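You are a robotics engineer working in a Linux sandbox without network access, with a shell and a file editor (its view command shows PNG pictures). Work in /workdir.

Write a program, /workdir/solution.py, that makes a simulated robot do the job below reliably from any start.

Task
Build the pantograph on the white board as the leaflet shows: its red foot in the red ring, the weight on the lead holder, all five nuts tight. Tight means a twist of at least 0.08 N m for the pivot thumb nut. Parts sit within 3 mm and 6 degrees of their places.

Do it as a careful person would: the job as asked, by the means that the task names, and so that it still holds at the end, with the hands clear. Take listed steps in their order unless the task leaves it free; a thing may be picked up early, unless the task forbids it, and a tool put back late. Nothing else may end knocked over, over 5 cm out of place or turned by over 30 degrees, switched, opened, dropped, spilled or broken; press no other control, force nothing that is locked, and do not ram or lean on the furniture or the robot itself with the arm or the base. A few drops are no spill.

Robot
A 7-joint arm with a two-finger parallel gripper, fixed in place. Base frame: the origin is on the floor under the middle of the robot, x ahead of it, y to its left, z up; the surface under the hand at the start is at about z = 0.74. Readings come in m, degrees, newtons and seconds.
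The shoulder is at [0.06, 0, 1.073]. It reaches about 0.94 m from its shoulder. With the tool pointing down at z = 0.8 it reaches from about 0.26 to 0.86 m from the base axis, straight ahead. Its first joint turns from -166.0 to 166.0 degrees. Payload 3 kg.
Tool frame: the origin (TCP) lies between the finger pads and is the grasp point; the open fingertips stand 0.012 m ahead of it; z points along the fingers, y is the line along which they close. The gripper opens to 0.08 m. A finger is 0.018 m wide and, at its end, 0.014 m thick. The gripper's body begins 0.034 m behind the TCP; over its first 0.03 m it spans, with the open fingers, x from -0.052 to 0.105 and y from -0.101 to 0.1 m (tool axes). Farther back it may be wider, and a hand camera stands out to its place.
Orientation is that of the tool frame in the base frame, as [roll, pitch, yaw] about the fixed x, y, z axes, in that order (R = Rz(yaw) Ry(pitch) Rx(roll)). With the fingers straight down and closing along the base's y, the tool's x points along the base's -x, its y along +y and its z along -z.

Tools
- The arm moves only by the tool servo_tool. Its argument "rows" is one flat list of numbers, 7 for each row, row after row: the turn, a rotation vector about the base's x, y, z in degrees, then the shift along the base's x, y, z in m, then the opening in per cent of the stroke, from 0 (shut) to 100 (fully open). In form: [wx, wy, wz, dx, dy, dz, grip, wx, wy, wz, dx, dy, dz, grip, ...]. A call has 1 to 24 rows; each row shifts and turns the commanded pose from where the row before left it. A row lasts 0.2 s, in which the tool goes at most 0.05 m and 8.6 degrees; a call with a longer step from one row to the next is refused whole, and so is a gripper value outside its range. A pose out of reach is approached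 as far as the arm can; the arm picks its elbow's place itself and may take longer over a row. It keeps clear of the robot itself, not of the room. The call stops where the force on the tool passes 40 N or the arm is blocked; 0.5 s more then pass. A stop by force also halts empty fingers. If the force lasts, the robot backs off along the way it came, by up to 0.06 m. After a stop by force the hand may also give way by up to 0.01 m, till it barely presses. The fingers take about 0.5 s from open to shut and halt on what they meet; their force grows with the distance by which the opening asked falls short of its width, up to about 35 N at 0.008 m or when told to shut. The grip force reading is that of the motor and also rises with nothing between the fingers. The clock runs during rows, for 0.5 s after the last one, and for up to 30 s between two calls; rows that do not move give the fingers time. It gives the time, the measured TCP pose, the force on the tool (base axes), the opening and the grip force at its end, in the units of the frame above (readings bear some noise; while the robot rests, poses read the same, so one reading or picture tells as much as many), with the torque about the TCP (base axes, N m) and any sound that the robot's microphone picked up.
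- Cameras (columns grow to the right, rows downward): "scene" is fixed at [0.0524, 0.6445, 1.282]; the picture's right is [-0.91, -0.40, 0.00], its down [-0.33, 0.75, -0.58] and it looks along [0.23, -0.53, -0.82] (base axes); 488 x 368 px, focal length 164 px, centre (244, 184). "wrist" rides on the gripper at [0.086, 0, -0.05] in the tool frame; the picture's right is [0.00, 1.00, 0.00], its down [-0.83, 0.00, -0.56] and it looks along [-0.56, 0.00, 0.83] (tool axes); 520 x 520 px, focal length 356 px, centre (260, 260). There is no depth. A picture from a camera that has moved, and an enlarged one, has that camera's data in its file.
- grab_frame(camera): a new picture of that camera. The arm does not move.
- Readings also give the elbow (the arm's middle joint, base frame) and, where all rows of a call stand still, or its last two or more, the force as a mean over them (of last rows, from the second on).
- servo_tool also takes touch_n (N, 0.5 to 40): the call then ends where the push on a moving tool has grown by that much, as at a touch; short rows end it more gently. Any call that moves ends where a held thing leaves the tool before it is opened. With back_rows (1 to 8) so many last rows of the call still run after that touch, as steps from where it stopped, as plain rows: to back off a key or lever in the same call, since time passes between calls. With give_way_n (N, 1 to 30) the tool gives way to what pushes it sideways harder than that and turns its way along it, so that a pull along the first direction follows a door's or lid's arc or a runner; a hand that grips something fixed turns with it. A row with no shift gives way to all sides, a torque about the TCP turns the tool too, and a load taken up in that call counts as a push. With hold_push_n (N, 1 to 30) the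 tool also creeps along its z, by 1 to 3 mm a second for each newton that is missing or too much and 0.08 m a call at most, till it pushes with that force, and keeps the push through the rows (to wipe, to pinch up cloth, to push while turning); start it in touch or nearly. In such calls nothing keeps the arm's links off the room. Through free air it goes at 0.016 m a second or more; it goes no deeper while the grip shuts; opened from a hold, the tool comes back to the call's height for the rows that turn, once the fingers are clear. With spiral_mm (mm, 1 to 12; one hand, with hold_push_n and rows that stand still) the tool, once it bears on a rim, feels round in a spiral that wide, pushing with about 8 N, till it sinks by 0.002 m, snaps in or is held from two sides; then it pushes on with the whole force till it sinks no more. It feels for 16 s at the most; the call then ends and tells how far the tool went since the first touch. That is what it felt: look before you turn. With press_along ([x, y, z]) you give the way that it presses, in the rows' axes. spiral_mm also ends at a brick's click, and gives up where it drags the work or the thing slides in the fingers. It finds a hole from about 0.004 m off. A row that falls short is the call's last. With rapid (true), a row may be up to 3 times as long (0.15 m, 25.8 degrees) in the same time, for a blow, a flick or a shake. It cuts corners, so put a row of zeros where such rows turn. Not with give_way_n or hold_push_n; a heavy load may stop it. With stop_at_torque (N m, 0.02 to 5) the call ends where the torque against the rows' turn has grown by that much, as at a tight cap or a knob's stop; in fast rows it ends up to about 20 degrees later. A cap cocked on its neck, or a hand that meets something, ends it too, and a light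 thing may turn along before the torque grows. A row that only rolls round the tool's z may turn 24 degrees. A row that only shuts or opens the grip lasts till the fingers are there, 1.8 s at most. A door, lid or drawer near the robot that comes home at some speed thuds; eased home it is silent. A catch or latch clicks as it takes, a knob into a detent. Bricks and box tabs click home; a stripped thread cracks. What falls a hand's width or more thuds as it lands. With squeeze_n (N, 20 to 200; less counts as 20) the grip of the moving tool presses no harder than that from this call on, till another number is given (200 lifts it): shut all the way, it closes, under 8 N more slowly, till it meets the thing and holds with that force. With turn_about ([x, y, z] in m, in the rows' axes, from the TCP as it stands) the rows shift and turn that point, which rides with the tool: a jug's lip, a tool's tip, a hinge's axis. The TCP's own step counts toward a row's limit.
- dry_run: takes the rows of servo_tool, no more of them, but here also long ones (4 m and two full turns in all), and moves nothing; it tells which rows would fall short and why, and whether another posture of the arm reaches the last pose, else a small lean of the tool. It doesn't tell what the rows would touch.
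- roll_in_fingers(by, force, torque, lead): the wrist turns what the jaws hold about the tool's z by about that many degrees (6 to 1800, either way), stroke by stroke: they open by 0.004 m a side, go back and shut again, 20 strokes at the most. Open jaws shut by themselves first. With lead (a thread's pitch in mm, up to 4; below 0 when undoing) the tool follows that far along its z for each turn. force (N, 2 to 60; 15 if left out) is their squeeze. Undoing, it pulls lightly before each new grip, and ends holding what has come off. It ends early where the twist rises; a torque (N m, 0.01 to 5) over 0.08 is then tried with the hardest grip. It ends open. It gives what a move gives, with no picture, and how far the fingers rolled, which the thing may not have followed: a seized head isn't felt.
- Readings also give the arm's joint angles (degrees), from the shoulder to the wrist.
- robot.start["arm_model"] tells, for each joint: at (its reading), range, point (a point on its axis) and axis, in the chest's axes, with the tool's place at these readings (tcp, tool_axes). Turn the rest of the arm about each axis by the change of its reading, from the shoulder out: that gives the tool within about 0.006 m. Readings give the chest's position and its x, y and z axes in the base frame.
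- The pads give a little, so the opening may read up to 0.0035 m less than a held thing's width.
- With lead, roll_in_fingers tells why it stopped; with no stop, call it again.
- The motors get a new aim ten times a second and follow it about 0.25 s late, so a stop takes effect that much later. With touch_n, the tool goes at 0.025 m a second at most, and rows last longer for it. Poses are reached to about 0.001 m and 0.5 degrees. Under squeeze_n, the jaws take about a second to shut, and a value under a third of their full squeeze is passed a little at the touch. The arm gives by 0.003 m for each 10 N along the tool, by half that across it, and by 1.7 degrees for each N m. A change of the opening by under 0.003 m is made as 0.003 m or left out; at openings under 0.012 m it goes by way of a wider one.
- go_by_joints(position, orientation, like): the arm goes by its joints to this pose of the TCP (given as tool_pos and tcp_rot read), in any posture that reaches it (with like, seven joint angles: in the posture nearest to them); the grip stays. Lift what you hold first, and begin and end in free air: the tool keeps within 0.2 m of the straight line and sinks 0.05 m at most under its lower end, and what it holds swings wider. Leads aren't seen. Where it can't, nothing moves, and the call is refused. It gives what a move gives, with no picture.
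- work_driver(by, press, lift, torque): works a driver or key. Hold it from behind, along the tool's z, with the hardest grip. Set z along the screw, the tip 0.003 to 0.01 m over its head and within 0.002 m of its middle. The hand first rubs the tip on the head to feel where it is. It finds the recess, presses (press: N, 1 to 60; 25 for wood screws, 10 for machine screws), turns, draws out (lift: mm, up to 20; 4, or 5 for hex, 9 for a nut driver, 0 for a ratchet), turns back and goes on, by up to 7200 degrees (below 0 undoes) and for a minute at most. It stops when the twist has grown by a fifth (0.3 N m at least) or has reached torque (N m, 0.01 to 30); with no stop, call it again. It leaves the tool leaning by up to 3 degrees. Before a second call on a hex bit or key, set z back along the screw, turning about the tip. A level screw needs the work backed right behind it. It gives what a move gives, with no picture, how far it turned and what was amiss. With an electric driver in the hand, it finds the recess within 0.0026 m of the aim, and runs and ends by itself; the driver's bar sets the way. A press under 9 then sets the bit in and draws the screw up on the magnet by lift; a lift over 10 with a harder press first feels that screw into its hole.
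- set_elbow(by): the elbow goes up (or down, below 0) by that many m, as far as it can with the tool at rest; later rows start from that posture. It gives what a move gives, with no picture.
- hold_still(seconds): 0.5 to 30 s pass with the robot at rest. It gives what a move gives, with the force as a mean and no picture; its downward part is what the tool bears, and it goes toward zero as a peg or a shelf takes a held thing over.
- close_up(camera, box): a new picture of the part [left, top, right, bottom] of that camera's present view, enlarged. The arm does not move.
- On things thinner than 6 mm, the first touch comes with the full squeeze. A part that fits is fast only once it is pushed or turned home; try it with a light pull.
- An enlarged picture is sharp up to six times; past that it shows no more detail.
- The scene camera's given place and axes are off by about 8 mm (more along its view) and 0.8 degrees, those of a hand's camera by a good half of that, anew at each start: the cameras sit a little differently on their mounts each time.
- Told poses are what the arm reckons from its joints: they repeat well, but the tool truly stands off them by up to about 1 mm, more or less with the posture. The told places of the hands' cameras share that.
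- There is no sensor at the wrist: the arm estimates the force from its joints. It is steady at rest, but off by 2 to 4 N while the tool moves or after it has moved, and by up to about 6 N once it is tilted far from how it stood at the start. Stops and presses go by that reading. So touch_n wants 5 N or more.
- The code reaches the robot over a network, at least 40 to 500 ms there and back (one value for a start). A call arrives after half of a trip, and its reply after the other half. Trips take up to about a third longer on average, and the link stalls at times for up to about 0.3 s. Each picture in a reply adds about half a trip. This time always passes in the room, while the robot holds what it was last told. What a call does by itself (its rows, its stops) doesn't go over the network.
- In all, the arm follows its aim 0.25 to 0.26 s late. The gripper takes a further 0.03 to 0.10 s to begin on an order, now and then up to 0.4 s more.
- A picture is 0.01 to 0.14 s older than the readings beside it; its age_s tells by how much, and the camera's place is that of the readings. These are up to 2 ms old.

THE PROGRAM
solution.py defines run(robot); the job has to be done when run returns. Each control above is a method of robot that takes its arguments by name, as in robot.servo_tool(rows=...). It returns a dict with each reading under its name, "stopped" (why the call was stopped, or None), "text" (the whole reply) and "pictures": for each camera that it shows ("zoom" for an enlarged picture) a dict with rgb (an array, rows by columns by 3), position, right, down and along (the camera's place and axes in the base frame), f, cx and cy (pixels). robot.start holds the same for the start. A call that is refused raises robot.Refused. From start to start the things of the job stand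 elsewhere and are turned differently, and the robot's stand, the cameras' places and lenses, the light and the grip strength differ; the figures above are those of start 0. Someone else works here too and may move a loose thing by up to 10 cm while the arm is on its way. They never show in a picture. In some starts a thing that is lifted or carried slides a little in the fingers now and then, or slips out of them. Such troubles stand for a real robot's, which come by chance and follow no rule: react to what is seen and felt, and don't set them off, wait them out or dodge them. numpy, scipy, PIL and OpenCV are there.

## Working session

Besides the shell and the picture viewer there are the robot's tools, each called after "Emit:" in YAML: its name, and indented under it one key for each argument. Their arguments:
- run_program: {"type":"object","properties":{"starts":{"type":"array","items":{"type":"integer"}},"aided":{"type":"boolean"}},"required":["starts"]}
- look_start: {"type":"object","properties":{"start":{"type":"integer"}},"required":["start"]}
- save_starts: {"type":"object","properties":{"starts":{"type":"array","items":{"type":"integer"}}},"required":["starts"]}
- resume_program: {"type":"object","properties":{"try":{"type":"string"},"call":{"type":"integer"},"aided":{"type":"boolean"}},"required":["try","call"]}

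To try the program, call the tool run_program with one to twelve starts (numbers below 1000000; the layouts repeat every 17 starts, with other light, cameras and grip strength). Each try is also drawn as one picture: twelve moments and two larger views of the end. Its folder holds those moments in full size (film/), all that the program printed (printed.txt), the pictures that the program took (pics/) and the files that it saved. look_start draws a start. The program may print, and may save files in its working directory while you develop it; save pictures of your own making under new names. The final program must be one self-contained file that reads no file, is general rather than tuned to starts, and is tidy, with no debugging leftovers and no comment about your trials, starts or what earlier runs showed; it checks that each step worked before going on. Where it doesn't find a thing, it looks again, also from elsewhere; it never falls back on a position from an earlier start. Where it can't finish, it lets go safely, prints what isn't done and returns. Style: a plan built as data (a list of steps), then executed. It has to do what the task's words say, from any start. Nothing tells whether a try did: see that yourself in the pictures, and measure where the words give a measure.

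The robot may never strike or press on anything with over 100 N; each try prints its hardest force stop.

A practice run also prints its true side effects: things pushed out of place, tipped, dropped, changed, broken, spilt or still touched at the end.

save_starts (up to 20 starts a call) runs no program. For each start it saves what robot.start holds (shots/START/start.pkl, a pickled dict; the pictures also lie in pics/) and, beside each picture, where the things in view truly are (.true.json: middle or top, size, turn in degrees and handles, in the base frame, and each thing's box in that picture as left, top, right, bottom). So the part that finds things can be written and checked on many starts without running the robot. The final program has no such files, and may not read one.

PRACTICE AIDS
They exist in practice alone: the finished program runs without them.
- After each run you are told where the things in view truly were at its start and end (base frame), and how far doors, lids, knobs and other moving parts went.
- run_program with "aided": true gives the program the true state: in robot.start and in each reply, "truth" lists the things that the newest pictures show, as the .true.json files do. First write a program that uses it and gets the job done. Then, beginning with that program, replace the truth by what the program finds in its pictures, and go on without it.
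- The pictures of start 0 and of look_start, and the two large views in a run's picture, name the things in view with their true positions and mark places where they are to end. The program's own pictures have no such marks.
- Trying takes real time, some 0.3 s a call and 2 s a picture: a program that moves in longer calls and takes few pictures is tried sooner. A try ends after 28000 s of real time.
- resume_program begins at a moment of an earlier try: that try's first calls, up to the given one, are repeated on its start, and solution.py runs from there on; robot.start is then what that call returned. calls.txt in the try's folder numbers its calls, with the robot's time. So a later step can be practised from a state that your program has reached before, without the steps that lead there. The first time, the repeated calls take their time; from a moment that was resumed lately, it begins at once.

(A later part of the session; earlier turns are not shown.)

```bash
cd /workdir && cat dev/debug.py dev/off.py dev/mkdrop.py; cat tmp/b1.py tmp/b3.py; ls; ls runs 2>/dev/null | tail -5
```

```text
import pickle, os, copy
_log = open('trace.txt', 'w', buffering=1) if __name__ != 'lib' else None
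_spy = dict(truth=[], worker=None, n=0, calls=0)
np.set_printoptions(suppress=True, linewidth=200)
def trace(control, arguments, reply):
    a = {k: (len(v) // 7 if k == 'rows' else v) for k, v in arguments.items()}
    extra = [l for l in reply['text'].splitlines() if not l.startswith(('t:', 'tool_pos', 'tcp_rot', 'wrist_force', 'ft_torque', 'gripper_width', 'grasp_force', 'joint angles', 'elbow', 'joints allow', 'chest', 'mean force'))]
    w = _spy['worker']
    p = (inverse(w.arm.kit) @ w.arm.measured) if w else tool_pose(reply)
    print('   #', _spy['calls'], reply['t'], control, a, p[:3, 3].round(1), 'h%.1f l%.1f' % (heading_of(p), angle_between(p[:3, 2], -UP)), 'F', reply['wrist_force'], 'T', reply['ft_torque'], 'w', reply['gripper_width'], reply['grasp_force'], 'q', *[round(reply['joint angles'][k]) for k in (0, 2, 6)], ' | '.join(extra), file=_log, flush=True)
def overlay(view, items, gamma=0.75):
    im = (255 * (view.rgb / 255.) ** gamma).astype('u1')
    for shape, place in items:
        for p in view.project(visible_edges(view, shape, place)[1]):
            cv2.circle(im, (int(p[0] * 16), int(p[1] * 16)), 20, (0, 255, 255), -1, cv2.LINE_AA, 4)
    return im
def spy(robot, worker):
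    _spy['worker'] = worker
    for nm in ('grab_frame', 'close_up', 'servo_tool', 'roll_in_fingers', 'hold_still', 'dry_run', 'go_by_joints', 'set_elbow'):
        def wrapf(f):
            def g(**kw):
                _spy['calls'] += 1
                r = f(**kw)
                if r.get('truth'): _spy['truth'] = r['truth']
                return r
            return g
        setattr(robot, nm, wrapf(getattr(robot, nm)))
_names = {'long pale bar': 'long pale bar', 'short pale bar': 'short pale bar', 'long dark bar': 'long dark bar', 'short dark bar': 'short dark bar', 'washer': 'nylon washer', 'nut': 'pivot thumb nut', 'weight': 'ring weight', 'lead holder': 'lead holder'}
_centres = {'long pale bar': (120, 0, 7.5), 'short pale bar': (60, 0, 7.5), 'long dark bar': (121, 0, -0.5), 'short dark bar': (60, 0, 3.5), 'washer': (0, 0, 2), 'nut': (0, 0, 6), 'weight': (0, 0, 6), 'lead holder': (0, 0, 40)}
def _truth(shape, place):
    w = _spy['worker']
    if shape.name not in _names or not w: return ''
    c = apply(place, _centres[shape.name])
    ts = [(apply(inverse(w.arm.kit), 1000 * np.array(t['centre'])), t) for t in _spy['truth'] if t['name'] == _names[shape.name]]
    if not ts: return ''
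    p, t = min(ts, key=lambda e: np.linalg.norm(e[0] - c))
    return ' ERR %s' % (c - p).round(1) + (' yaw %.2f' % wrap(2 * (bearing(place[:3, 0]) + bearing(w.arm.kit[:3, 0]) - t['yaw'])) .__truediv__(2) if shape.slabs else '') + ' tilt %s' % t.get('tilt') + (' turn %s' % t.get('yaw') if shape is NUT else '')
def report(tag, part, fit, views, before=None):
    _spy['n'] += 1
    s = '%03d %s %s fit %.2f at %s yaw %.2f tilt %.1f' % (_spy['n'], tag, part.shape.name, fit, part.place[:3, 3].round(1), bearing(part.place[:3, 0]), part.tilt)
    if before is not None:
        d = inverse(before) @ part.place; m = np.array(part.shape.middle, float)
        s += ' d %s %s' % ((apply(d, m) - m).round(2), turn_of(d[:3, :3]).round(2))
    print(s + _truth(part.shape, part.place), file=_log)
    cv2.imwrite('o%03d.jpg' % _spy['n'], np.hstack([cv2.resize(overlay(v, [(part.shape, part.place)]), (520, 520)) for v in views])[..., ::-1])
    keep = []
    for v in views:
        keep.append(dict(rgb=cv2.imencode('.png', v.rgb)[1], f=v.focal, c=v.centre, camera=v.camera, tool=v.tool, opening=v.opening, blockers=[(a.name, b) for a, b in v.blockers]))
    pickle.dump(dict(tag=tag, shape=part.shape.name, place=part.place, before=before, fit=fit, views=keep, truth=_spy['truth'], kit=_spy['worker'].arm.kit, tone=_spy['worker'].bench.tone), open('r%03d.pkl' % _spy['n'], 'wb'))
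def report_hover(w, goal):
    d = inverse(goal) @ w.arm.tool @ w.hold
    print('hover miss', d[:3, 3].round(2), turn_of(d[:3, :3]).round(2), file=_log)
def state_of(w):
    a = {k: v for k, v in w.arm.__dict__.items() if k not in ('robot', 'reply')}
    return dict(arm=a, parts=[(p.shape.name, p.place, p.score, p.fitted) for p in w.bench.parts], tone=w.bench.tone, held=w.bench.parts.index(w.held) if w.held else None, hold=w.hold, calls=_spy['calls'])
def restore(robot, state):
    shapes = {s.name: s for s in STOCK}
    if 'wrist' not in robot.start.get('pictures', {}):
        robot.start['pictures'] = robot.grab_frame(camera='wrist')['pictures']
    w = Builder(robot); spy(robot, w)
    w.arm.__dict__.update(state['arm']); _spy['calls'] = state['calls']
    w.bench.parts = [Part(shapes[n], p, s, f) for n, p, s, f in state['parts']]; w.bench.tone = state['tone']
    if state['held'] is not None: w.held, w.hold = w.bench.parts[state['held']], state['hold']
    return w
def report_tight(w, nut):
    w.arm.photo(nut.middle, 20)
    print('TIGHT' + _truth(NUT, nut.place), file=_log)
import sys; sys.path.insert(0,'/workdir/dev')
from lib import *
def mkview(d):
    v=View(dict(rgb=d['rgb'],f=d['f'],cx=d['c'][0]+.5,cy=d['c'][1]+.5,position=[0,0,0],right=[1,0,0],down=[0,1,0],along=[0,0,1]),d['camera'],d['tool']); v.opening=d['opening']; return v
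def load(n):
    D=pickle.load(open(f'/workdir/data/s{n}.pkl','rb'))
    D['survey']=[mkview(d) for d in D['views'] if d['tag']=='survey']
    D['nut']=[mkview(d) for d in D['views'] if d['tag']=='nut']
    for t in D['truth']:
        t['p']=apply(inverse(D['kit']),1000*np.array(t['centre'])); t['a']=wrap(t.get('yaw',0)-bearing(D['kit'][:3,0]))
    return D
def save(ims,cols,name='/workdir/tmp/a.png',scale=1):
    h=max(i.shape[0] for i in ims);w=max(i.shape[1] for i in ims);rows=(len(ims)+cols-1)//cols
    M=np.zeros((rows*h,cols*w,3),np.uint8)
    for k,i in enumerate(ims):
        if i.ndim==2: i=np.dstack([i]*3)
        M[k//cols*h:k//cols*h+i.shape[0],k%cols*w:k%cols*w+i.shape[1]]=np.clip(i,0,255)
    if scale!=1: M=cv2.resize(M,None,fx=scale,fy=scale,interpolation=cv2.INTER_AREA)
    cv2.imwrite(name,M[...,::-1])
SH={s.name:s for s in list(globals().values()) if isinstance(s,Shape)}
def rec(path):
    R=pickle.load(open(path,'rb')); V=[]
    for d in R['views']:
        d=dict(d); d['rgb']=cv2.imdecode(d['rgb'],1); v=mkview(d); v.blockers=[(SH[a],b) for a,b in d['blockers']]; V.append(v)
    R['V']=V; R['S']=SH[R['shape']]
    return R
"""usage: mkdrop.py 51:LP1,SD1 58:W1,W3,N2,H1,G1 ...  -> tmp/x_drop.py (practice-only fault injection)"""
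import sys, pickle
cfg = {}
for a in sys.argv[1:]:
    s, items = a.split(':')
    f = pickle.load(open(f'/workdir/shots/{s}/start.pkl', 'rb'))['tool_pos']
    cfg[tuple(f)] = (int(s), [i for i in items.split(',') if i])
open('/workdir/tmp/x_drop.py', 'w').write('_CFG = %r\n' % cfg + '''
_code = {LONG_PALE: 'LP', SHORT_PALE: 'SP', LONG_DARK: 'LD', SHORT_DARK: 'SD', WASHER: 'W', NUT: 'N', HOLDER: 'H', WEIGHT: 'G'}
_drop = dict(rows=None, takes=Counter(), rng=None)
_take = Handler.take
def _take2(self, part, grasp, opening):
    seed, items = _CFG[min(_CFG, key=lambda k: np.linalg.norm(np.subtract(k, self.arm.robot.start['tool_pos'])))]
    _drop['rng'] = _drop['rng'] or np.random.default_rng(seed)
    _drop['takes'][part.shape] += 1
    _drop['rows'] = int(_drop['rng'].integers(2, 20)) if _code[part.shape] + str(_drop['takes'][part.shape]) in items else None
    return _take(self, part, grasp, opening)
Handler.take = _take2
_follow = Arm.follow
def _follow2(self, poses, **options):
    w = _spy['worker']
    if _drop['rows'] is not None and w.held and self.opening == 0 and not options:
        k = _drop['rows']
        if k < len(poses):
            _drop['rows'] = None
            k = min(k, 20)
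            rows, way = [], [self.commanded] + [self.kit @ t for t in poses[:k + 2]]
            for i, (shift, twist) in enumerate(map(gap, way, way[1:])):
                rows += [*twist, *shift / 1000, 0.0 if i < k else (w.held.shape.width + 8) / 0.8]
            self.call("servo_tool", rows=[float(v) for v in rows])
            self.commanded = self.measured.copy()
            _follow(self, [self.aim])
            print('FORCED DROP', w.held.shape.name, self.tool[:3, 3].round(), file=_log); print('forced drop', w.held.shape.name, self.tool[:3, 3].round())
            return 'the held thing left the tool'
        _drop['rows'] -= len(poses)
    return _follow(self, poses, **options)
Arm.follow = _follow2
''')

import sys,glob,time; sys.path.insert(0,'dev')
from off import *
import lib
np.set_printoptions(suppress=True, precision=2, linewidth=200)
def truth_of(R,name):
    t=[t for t in R['truth'] if t['name']==name]
    if not t: return None
    t=t[0]; return apply(inverse(R['kit']),1000*np.array(t['centre'])), wrap(t['yaw']-bearing(R['kit'][:3,0])), t.get('tilt')
if __name__=='__main__':
  ims=[]
  for path in ('027_start51/r004','027_start54/r004'):
    R=rec(f'runs/{path}.pkl'); S=R['S']; V=R['V']; c,yaw,tilt=truth_of(R,S.name); print(path,c,yaw,tilt)
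    best=[]
    for flip in (0,180):
      for roll in (-90,90):
        rot=turn([0,0,yaw+flip])@turn([roll,0,0]); p=pose(c-rot@np.array([120,0,7.5]),rot)
        q=refine(V,S,p,[8,8,8,10,3,3],(2.5,1.6,1.0,0.6,0.4))
        best.append((agreement(V,S,q),flip,roll,q)); print(flip,roll,round(best[-1][0],2),[round(agreement([v],S,q),2) for v in V],apply(q,(120,0,7.5))-c,marks_seen(V,S,q,R['tone']), [edge_scores(v,S,q,np.zeros((1,3)),2.0) for v in V])
    q=max(best,key=lambda b:b[0])[3]
    for v in V: ims.append(overlay(v,[(S,q)]))
    for v in V: print('  spots',[(round(s,2),m.round(),round(y)) for s,m,y in spot_bar([v],S,R['tone'])])
  save(ims,2,'/workdir/tmp/v.png')
import sys,glob; sys.path.insert(0,'tmp')
from b1 import *
for path in ('027_start51/r004','027_start51/r005','027_start51/r006','027_start51/r007','027_start51/r009','027_start54/r004','027_start54/r005','027_start54/r006'):
    R=rec(f'runs/{path}.pkl'); S=R['S']; V=R['V']; c,yaw,tilt=truth_of(R,S.name); print(path,c,round(yaw),tilt)
    for v in V:
        t=time.time(); sp=spot_bar([v],S,R['tone'])
        print('  spots',[(round(s,2),*m[:2].round().astype(int).tolist(),round(y)) for s,m,y in sp],round(time.time()-t,1))
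        if sp and np.linalg.norm((sp[0][1]-c)[:2])<40:
            t=time.time(); p,f=fit_bar(V,S,sp[0][1]-3.5*UP,sp[0][2],R['tone']); print('     fit',round(f,2),apply(p,(120,0,7.5))-c,round(bearing(p[:3,0])),p[:3,2],round(time.time()-t,1))
data
dev
pics
runs
shots
solution.py
start0
tmp
028_start59
028_start60
028_start61
028_start63
028_start67
```

```bash
cd /workdir && for s in 51 54 58 59 60 61 63 66 67; do echo "== $s"; grep -v '^ *$' runs/027_start$s/printed.txt | cut -c1-130 | uniq -c | head -14; done
```

```text
== 51
      1 forced drop long pale bar [-137.   16.   61.]
      1 long pale bar on the post: the long pale bar is not in the fingers
      1 long pale bar on the post: no long pale bar was found
      2 long pale bar on the post: the long pale bar cannot be taken as it lies
      1 long pale bar on the post: no long pale bar was found
      4 long pale bar on the post: the long pale bar cannot be taken as it lies
      1 long pale bar on the post: no long pale bar was found
      1 Giving up: 10 attempts failed
      1 Not done: long pale bar on the post
== 54
      1 long pale bar on the post: the long pale bar is not in the fingers
      4 long pale bar on the post: the long pale bar is no longer where it was
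      2 long pale bar on the post: the hand did not get there: out of reach
      3 long pale bar on the post: the long pale bar is no longer where it was
      1 Giving up: 10 attempts failed
      1 Not done: long pale bar on the post
== 58
      1 forced drop washer [-136.  -33.   85.]
      1 washer on the left stud: the washer is not in the fingers
      1 washer on the left stud: the hand has no room to take the washer
      1 forced drop washer [-219.  -53.   47.]
      1 washer on the right stud: the washer is not in the fingers
      1 washer on the red stud: the hand has no room to take the washer
      1 forced drop nut [386. -93.  59.]
      1 nut tight on the top stud: the nut is not in the fingers
      1 nut tight on the right stud: the nut is not in the fingers
      1 forced drop nut [84. 13. 56.]
      1 nut tight on the right stud: the nut is not in the fingers
      1 nut tight on the right stud: the hand did not get there: out of reach
      1 nut tight on the red stud: the nut is no longer where it was
      9 nut tight on the red stud: the hand has no room to take the nut
== 59
      1 forced drop washer [  9. 131.  86.]
      1 washer on the top stud: the washer is not in the fingers
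      2 short dark bar on the left and red studs: the short dark bar did not go onto the stud with its washer
      1 forced drop nut [94. 55. 58.]
      1 nut tight on the left stud: the nut is not in the fingers
      1 nut tight on the top stud: the nut is not seen on its stud
      1 nut tight on the top stud: the long dark bar is no longer in its place
      1 long dark bar on the top and right studs: the long dark bar is not in the fingers
      2 long dark bar on the top and right studs: the long dark bar cannot be taken as it lies
      1 long dark bar on the top and right studs: the short pale bar is no longer in its place
      3 short pale bar with its red foot in the ring: the short pale bar cannot be taken as it lies
      1 short pale bar with its red foot in the ring: the long pale bar is no longer in its place
      1 long pale bar on the post: the long pale bar is not seen in the fingers
      1 long pale bar on the post: the post is not seen in its place
== 60
      1 forced drop washer [-276.  -69.   52.]
      1 washer on the left stud: the washer is not in the fingers
      1 forced drop washer [-221.   51.   62.]
      1 washer on the top stud: the washer is not in the fingers
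      1 forced drop nut [209.  -3.  42.]
      2 nut tight on the post: the nut is not in the fingers
      1 forced drop nut [328. 160.  21.]
      1 nut tight on the left stud: the nut is not in the fingers
      1 forced drop lead holder [ 48.  -8. 134.]
      1 lead holder in the sleeve: the lead holder is not in the fingers
      1 lead holder in the sleeve: the hand has no room to take the lead holder
      2 lead holder in the sleeve: no lead holder was found
      1 lead holder in the sleeve: the hand has no room to take the lead holder
      5 lead holder in the sleeve: no lead holder was found
== 61
      1 short dark bar on the left and red studs: the short dark bar did not go onto the stud with its washer
      1 bars straight on their outline: the nut is no longer in its place
      7 nut tight on the post: no nut was found
      1 nut tight on the post: the nut is no longer where it was
      1 nut tight on the post: the hand has no room to take the nut
      1 nut tight on the post: no nut was found
      1 Giving up: 10 attempts failed
      1 Not done: nut tight on the post
== 63
      1 nut tight on the top stud: the stud in its hole is not seen in its place
      1 nut tight on the top stud: the nut is no longer in its place
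      2 nut tight on the left stud: the stud in its hole is not seen in its place
      1 nut tight on the left stud: the nut is not in the fingers
      7 nut tight on the left stud: the stud in its hole is not seen in its place
      1 Giving up: 10 attempts failed
      1 Not done: nut tight on the left stud
== 66
      1 forced drop washer [-223.  -10.   47.]
      2 washer on the right stud: the washer is not in the fingers
      1 forced drop washer [76. 17. 47.]
      1 washer on the right stud: the washer is not in the fingers
      1 washer on the right stud: the washer is not seated
      1 washer on the right stud: the hand has no room to take the washer
      2 washer on the right stud: no washer was found
      1 washer on the right stud: the hand did not get there: out of reach
      1 washer on the right stud: the hand has no room to fit the washer
      1 washer on the right stud: the hand did not get there: out of reach
      1 Giving up: 10 attempts failed
      1 Not done: washer on the right stud
== 67
      1 washer on the top stud: the washer did not go onto the stud
      3 washer on the top stud: the washer is not seated
      1 washer on the top stud: the hand did not get there: stopped in row 8: the arm was blocked; the commanded pose is now the measured 
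      1 washer on the top stud: the hand did not get there: stopped in row 3: the arm was blocked (hand on something outside); the command
      1 washer on the top stud: the hand did not get there: stopped in row 2: the arm was blocked; the commanded pose is now the measured 
      1 washer on the top stud: the hand did not get there: stopped in row 18: the arm was blocked; the commanded pose is now the measured
      1 washer on the top stud: the hand did not get there: stopped in row 3: the arm was blocked; the commanded pose is now the measured 
      1 washer on the top stud: the hand did not get there: stopped in row 3: the arm was blocked (hand on something outside); the command
      1 Giving up: 10 attempts failed
      1 Not done: washer on the top stud
```

```bash
cd /workdir && grep -v '^   #' runs/027_start56/trace.txt | cut -c1-150 | sed -n '60,125p'
```

```text
033 seat stud fit 0.82 at [-77.5  16.3   1.1] yaw -0.00 tilt 0.1 d [-0.01 -0.34  1.06] [-0.03  0.05  0.  ]
034 in hand washer fit 0.87 at [-77.7  16.7  43. ] yaw -135.18 tilt 0.3 d [-0.03 -0.04 -0.03] [ 0.35 -0.17 -0.  ] ERR [0.1 0.8 0.6] tilt 3
hover miss [ 0.08 -0.46 19.09] [-0.21 -0.05  0.22]
lowered 5.0
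035 seated washer fit 0.96 at [-76.9  15.7  14.9] yaw -135.00 tilt 0.0 d [-0.03  0.85 -0.1 ] [ 0.04 -0.02  0.  ] ERR [0.2 0.5 0.5] tilt 0
STEP washer on the top stud
036 inspect washer fit 0.90 at [-385.6  -44.6   -2. ] yaw 0.00 tilt 0.0 ERR [0.5 0.4 0.6] tilt 0
037 before grasp washer fit 0.98 at [-385.1  -44.9   -1.9] yaw -0.00 tilt 0.0 d [ 0.46 -0.28  0.05] [ 0.  0. -0.] ERR [1.  0.1 0.6] tilt 0
038 in hand washer fit 0.95 at [-385.   -45.5   16.9] yaw 150.16 tilt 0.7 d [0.04 0.09 0.49] [-0.6  0.4  0. ] ERR [0.4 0.2 1.5] tilt 2
039 seat stud fit 0.75 at [  1.1 107.    0.9] yaw -0.00 tilt 0.2 d [ 1.17 -1.21  0.92] [-0.07  0.17 -0.  ]
040 in hand washer fit 0.90 at [  1.2 107.4  42.8] yaw 135.18 tilt 0.6 d [ 0.08  0.01 -0.06] [-0.61  0.26  0.  ] ERR [0.5 0.3 1.4] tilt 2
hover miss [ 0.26 -0.34 19.03] [ 0.03 -0.04  0.18]
lowered 5.0
041 seated washer fit 0.90 at [  1.1 107.1  15. ] yaw 135.00 tilt 0.0 d [0.11 0.05 0.04] [-0.02 -0.02  0.  ] ERR [ 0.4 -0.1  0.6] tilt 0
STEP washer on the right stud
042 inspect washer fit 0.94 at [-385.6   75.2   -2. ] yaw 0.00 tilt 0.0 ERR [0.6 0.  0.6] tilt 0
043 before grasp washer fit 0.97 at [-385.5   75.1   -2. ] yaw 0.00 tilt 0.0 d [ 0.13 -0.13 -0.04] [ 0. -0.  0.] ERR [ 0.7 -0.1  0.6] tilt 0
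044 in hand washer fit 0.96 at [-385.3   75.    16. ] yaw 164.85 tilt 0.9 d [-0.05 -0.22  0.68] [ 0.58  0.22 -0.  ] ERR [0.2 0.5 0.6] tilt 2
045 seat stud fit 0.75 at [78.2 15.6  0.8] yaw -0.00 tilt 0.1 d [ 0.7  -1.03  0.77] [-0.06  0.11 -0.  ]
046 in hand washer fit 0.89 at [78.2 15.8 43. ] yaw 134.86 tilt 0.6 d [-0.05 -0.03  0.02] [ 0.52  0.37 -0.  ] ERR [ 0.5 -0.1  0.6] tilt 1
hover miss [ 0.03  0.23 18.7 ] [-0.11  0.13 -0.14]
lowered 5.0
047 seated washer fit 0.91 at [77.9 15.7 14.9] yaw 135.00 tilt 0.0 d [ 0.31  0.16 -0.08] [-0.02  0.01  0.  ] ERR [0.9 0.5 0.5] tilt 0
STEP washer on the red stud
048 inspect washer fit 0.80 at [-385.3   15.3   -2. ] yaw 0.00 tilt 0.0 ERR [0.9 1.  0.6] tilt 0
049 before grasp washer fit 0.98 at [-385.5   14.9   -1.9] yaw -0.00 tilt 0.0 d [-0.21 -0.42  0.11] [ 0. -0. -0.] ERR [0.7 0.5 0.7] tilt 0
050 in hand washer fit 0.96 at [-385.8   14.3   16.8] yaw -179.92 tilt 0.7 d [ 0.05 -0.12  0.78] [ 0.65 -0.06 -0.  ] ERR [ 0.3 -0.   0.4] tilt 2
051 seat stud fit 0.83 at [ -0.1 -75.1   0.6] yaw -0.00 tilt 0.1 d [-0.11 -0.02  0.65] [-0.08  0.04 -0.  ]
052 in hand washer fit 0.95 at [ -0.3 -75.6  43. ] yaw -135.15 tilt 0.4 d [-0.16 -0.05  0.11] [ 0.59  0.17 -0.  ] ERR [-0.3  0.5  0.6] tilt 2
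hover miss [-0.09  0.09 19.2 ] [ 0.06  0.09 -0.25]
lowered 5.0
053 seated washer fit 0.94 at [ -0.7 -74.9  14.7] yaw -135.00 tilt 0.1 d [ 0.33 -0.46 -0.3 ] [0.03 0.07 0.  ] ERR [0.1 0.4 0.3] tilt 0
STEP long dark bar on the top and right studs
054 inspect long dark bar fit 0.83 at [ 249.5 -119.9   10.3] yaw 89.95 tilt 0.2 ERR [ 0.  -0.   0.8] yaw -0.07 tilt 0
055 before grasp long dark bar fit 0.82 at [ 249.6 -119.4   10.5] yaw 90.08 tilt 0.1 d [0.54 0.16 0.04] [0.   0.05 0.13] ERR [-0.1  0.5  0.8] yaw 0.06
056 in hand long dark bar fit 0.89 at [ 250.5 -120.2   30.1] yaw 90.17 tilt 0.4 d [-0.25 -0.07  0.85] [-0.    0.43  0.03] ERR [ 0.5 -0.4  1.3] yaw 0.1
057 seat stud with its washer fit 0.68 at [  0.6 107.3   0.9] yaw 0.00 tilt 0.1 d [ 0.59 -0.93  0.92] [-0.03 -0.06 -0.  ]
058 seat stud with its washer fit 0.66 at [78.  15.3  0.3] yaw -0.00 tilt 0.0 d [ 0.53 -1.34  0.32] [-0.01  0.01 -0.  ]
059 in hand long dark bar fit 0.92 at [  0.6 107.6  43.1] yaw -49.67 tilt 0.1 d [-0.04 -0.01  0.03] [ 0.04 -0.02  0.01] ERR [0.4 0.1 1.1] yaw 0.31 til
hover miss [-0.32 -0.53 15.33] [0.13 0.05 0.25]
lowered 0.3
060 in hand long dark bar fit 0.82 at [  0.3 106.4  18.3] yaw -50.58 tilt 4.1 d [ 0.64 -1.39  7.11] [-0.58 -4.24 -0.91] ERR [-0.7 -1.4  8. ] yaw -0.59
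061 in hand long dark bar fit 0.91 at [ -0.4 107.3  42.8] yaw -49.72 tilt 0.5 d [-1.07  1.45 -7.09] [0.12 4.29 0.92] ERR [0.1 0.5 0.6] yaw 0.27 tilt 0
TROUBLE the long dark bar did not go onto the stud with its washer
STEP long dark bar on the top and right studs
062 seat stud with its washer fit 0.63 at [ -0.  107.3   0.5] yaw 0.00 tilt 0.0 d [-0.05 -0.96  0.47] [-0.02 -0.02 -0.  ]
063 seat stud with its washer fit 0.68 at [77.7 15.2  0. ] yaw 0.00 tilt 0.0 d [ 0.23 -1.41  0.05] [-0.01 -0.02  0.  ]
064 in hand long dark bar fit 0.94 at [ -0.7 106.4  42.7] yaw -49.92 tilt 0.4 d [-0.14 -0.02  0.04] [ 0.02 -0.01 -0.01] ERR [0.2 0.  1.4] yaw 0.06 til
hover miss [ 0.49  0.83 15.13] [-0.    0.25 -0.12]
lowered 0.3
065 in hand long dark bar fit 0.86 at [  1.1 107.   20.2] yaw -49.76 tilt 1.7 d [ 0.51  0.18 -0.42] [1.34 0.31 0.1 ] ERR [ 0.8 -0.6  0.5] yaw 0.23 til
066 seated long dark bar fit 0.83 at [  0.7 106.7  20.1] yaw -49.82 tilt 0.2 d [0.65 0.21 0.76] [ 0.02  0.18 -0.02] ERR [ 1.1 -0.2  1.9] yaw 0.16 tilt
STEP short dark bar on the left and red studs
067 inspect short dark bar fit 0.86 at [314.3   0.3   2.1] yaw -89.90 tilt 1.4 ERR [0.6 0.6 1.3] yaw 0.09 tilt 0
068 before grasp short dark bar fit 0.90 at [314.1   0.2   2.2] yaw -89.99 tilt 1.4 d [ 0.1  -0.25  0.11] [ 0.    0.01 -0.09] ERR [0.3 0.5 1.4] yaw -0
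069 in hand short dark bar fit 0.92 at [314.7   0.1  20.8] yaw -90.32 tilt 1.3 d [0.15 0.02 0.5 ] [ 0.1  -0.12 -0.08] ERR [0.6 0.5 1.1] yaw -0.34 tilt
FORCED DROP short dark bar [ 105. -113.   60.]
TROUBLE the short dark bar is not in the fingers
STEP short dark bar on the left and red studs
070 inspect short dark bar fit 0.49 at [181.  -59.4  -4.4] yaw -89.69 tilt 75.4 ERR [ 15.7   8.5 -27.2] yaw -5.71 tilt 28
stock [('lead holder', 0.8, -316, 113), ('weight', 0.8, -113, 119), ('weight', 0.8, 50, 91), ('weight', 0.8, 10, 85), ('weight', 0.8, -31, 116), ('wei
071 inspect short dark bar fit 0.71 at [162.2 -71.6  37.1] yaw -83.59 tilt 26.3 ERR [-0.1  0.7 -3. ] yaw 0.39 tilt 28
072 before grasp short dark bar fit 0.53 at [161.6 -69.   38.6] yaw -83.59 tilt 26.3 d [-3.04 -0.29  0.11] [-0.    0.03  0.  ] ERR [-0.7  3.4 -1.5] ya
073 in hand short dark bar fit 0.97 at [162.7 -73.2  60.6] yaw -83.73 tilt 27.9 d [2.07 0.02 3.32] [0.19 1.65 0.03] ERR [0.8 0.5 0.9] yaw 0.25 tilt 28
074 seat stud with its washer fit 0.51 at [-76.9  16.3   0.3] yaw -0.00 tilt 0.0 d [ 0.56 -0.35  0.35] [ 0.01 -0.03  0.  ]
075 seat stud with its washer fit 0.74 at [ -0.1 -74.9   0.8] yaw -0.00 tilt 0.0 d [-0.1   0.08  0.77] [ 0.01 -0.03  0.  ]
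```

```bash
cd /workdir && cat tmp/p1.py tmp/t14.py; cat dev/build.py dev/ed.py; ls runs | awk -F_ '{print $1}' | uniq -c | tail -12
```

```text
import sys,glob; sys.path.insert(0,'dev')
from off import *
import lib
def core(shape):
    if shape.slabs:
        return np.linspace((15,0,3.5),(2*shape.middle[0]-15,0,3.5),20)
    if shape is HOLDER: return np.linspace((0,0,16),(0,0,52),12)
    return ring(0,0.35*shape.width,shape.middle[2]+0.5)
def col(views,shape,place,tone):
    pts=apply(place,core(shape)); out=[]
    for v in views:
        ok=v.sees(pts)&~v.behind_blockers(pts)
        out.append(likeness(sample(v.log,v.project(pts)[None])[0],shape.colour,tone)[ok].mean() if ok.sum()>=3 else -1)
    return np.array(out)
def shown(views,shape,place):
    return np.array([len(visible_edges(v,shape,place)[0])/max(1,len(shape.edges(apply(inverse(place),v.eye))[0])) for v in views])
rows=[]
for d in sorted(glob.glob('runs/027_*')):
    for l in open(d+'/trace.txt'):
        if l[3:12]==' inspect ':
            R=rec(f'{d}/r{l[:3]}.pkl'); S=R['S']
            err=np.linalg.norm([float(x) for x in l.split('ERR [')[1].split(']')[0].split()]) if 'ERR' in l else 999
            rows.append((S.name,d[-2:],l[:3],R['fit'],err,col(R['V'],S,R['place'],R['tone']),shown(R['V'],S,R['place']),R['place'][:3,3],angle_between(R['place'][:3,2],UP)))
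pickle.dump(rows,open('tmp/p1.pkl','wb'))
for n in SH:
    rs=[r for r in rows if r[0]==n]
    if not rs: continue
    real=[r for r in rs if r[4]<7]; ph=[r for r in rs if r[4]>=7]
    print('==',n,len(real),len(ph))
    if real: print(' real fit',np.sort([r[3] for r in real])[:6].round(2),'col',np.sort([r[5].max() for r in real])[:8].round(2),'shown',np.sort([r[6].max() for r in real])[:4].round(2))
    for r in sorted(ph,key=lambda r:-r[3])[:7]: print('   ph',r[1],r[2],round(r[3],2),round(r[4]),r[5].round(2),r[6].round(2),r[7].round(),round(r[8]))
import sys,time; sys.path.insert(0,'/workdir/dev')
from off import *
import pickle
for st,f in ((40,'runs/025_start40/r008.pkl'),(40,'runs/025_start40/r011.pkl')):
    R=rec(f)
    class Rb: start=pickle.load(open(f'shots/{st}/start.pkl','rb')) if os.path.exists(f'shots/{st}/start.pkl') else pickle.load(open(sorted(__import__('glob').glob('shots/*/start.pkl'))[0],'rb'))
    arm=Arm(Rb); arm.kit=R['kit']; b=Bench(); b.tone=R['tone']
    D=load(st); b.take_stock(D['survey'])
    part=Part(NUT,R['place']); b.parts=[p for p in b.parts if np.linalg.norm(p.middle-part.middle)>15 and p.shape is not LONG_PALE]
    for it in range(3):
        t=time.time(); obst=b.obstacles(); spot=free_spot(arm,part.middle,obst)
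        endings=lambda hold: set_downs(NUT,spot,hold,arm.outward(spot))
        g=choose_grasp(arm,part,grasps(part,LEANS),endings,obst)
        if g is None: print('none'); break
        hold=inverse(g[0])@part.place
        c,tool=best_of(arm,endings(hold),32,obst)
        pl=tool@hold
        lean=lambda T: np.degrees(np.arctan2(T[2,0],-T[2,2]))
        print('take lean %.0f open %d z %.1f middle in tool %s -> spot %s put lean %.0f tilt %.0f low %.1f  %.1fs'%(lean(g[0]),g[1],g[0][2,3],apply(hold,NUT.middle).round(1),spot,lean(tool),angle_between(pl[:3,2],UP),apply(pl,NUT.hull())[:,2].min(),time.time()-t))
        tilt=angle_between(pl[:3,2],UP)
        if tilt<60: break
        ax=unit(pl[:3,2]*[1,1,0]); part=Part(NUT,posed(NUT,np.r_[spot,TRAY_Z+11.5],upright(ax)))
import sys, glob, re
final = '--final' in sys.argv
extra = [a for a in sys.argv[1:] if not a.startswith('--')]
s = ''.join(open(f).read() for f in sorted(glob.glob('/workdir/dev/src/*.py')))
if final:
    s = ''.join(l for l in s.splitlines(True) if not l.rstrip().endswith('#DBG')).rstrip() + '\n'
else:
    s += '\n\n' + open('/workdir/dev/debug.py').read()
    for e in extra: s += '\n\n' + open(e).read()
open('/workdir/dev/lib.py' if '--lib' in sys.argv else '/workdir/solution.py', 'w').write(s)
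def sub(path, old, new, count=1):
    path = '/workdir/dev/src/' + path if '/' not in path else path
    s = open(path).read()
    assert old in s, (path, old)
    open(path, 'w').write(s.replace(old, new, count))
      1 016
      1 017
      4 018
      1 019
     12 020
      1 021
      1 022
      1 023
      1 024
      8 025
     12 027
      8 028
```

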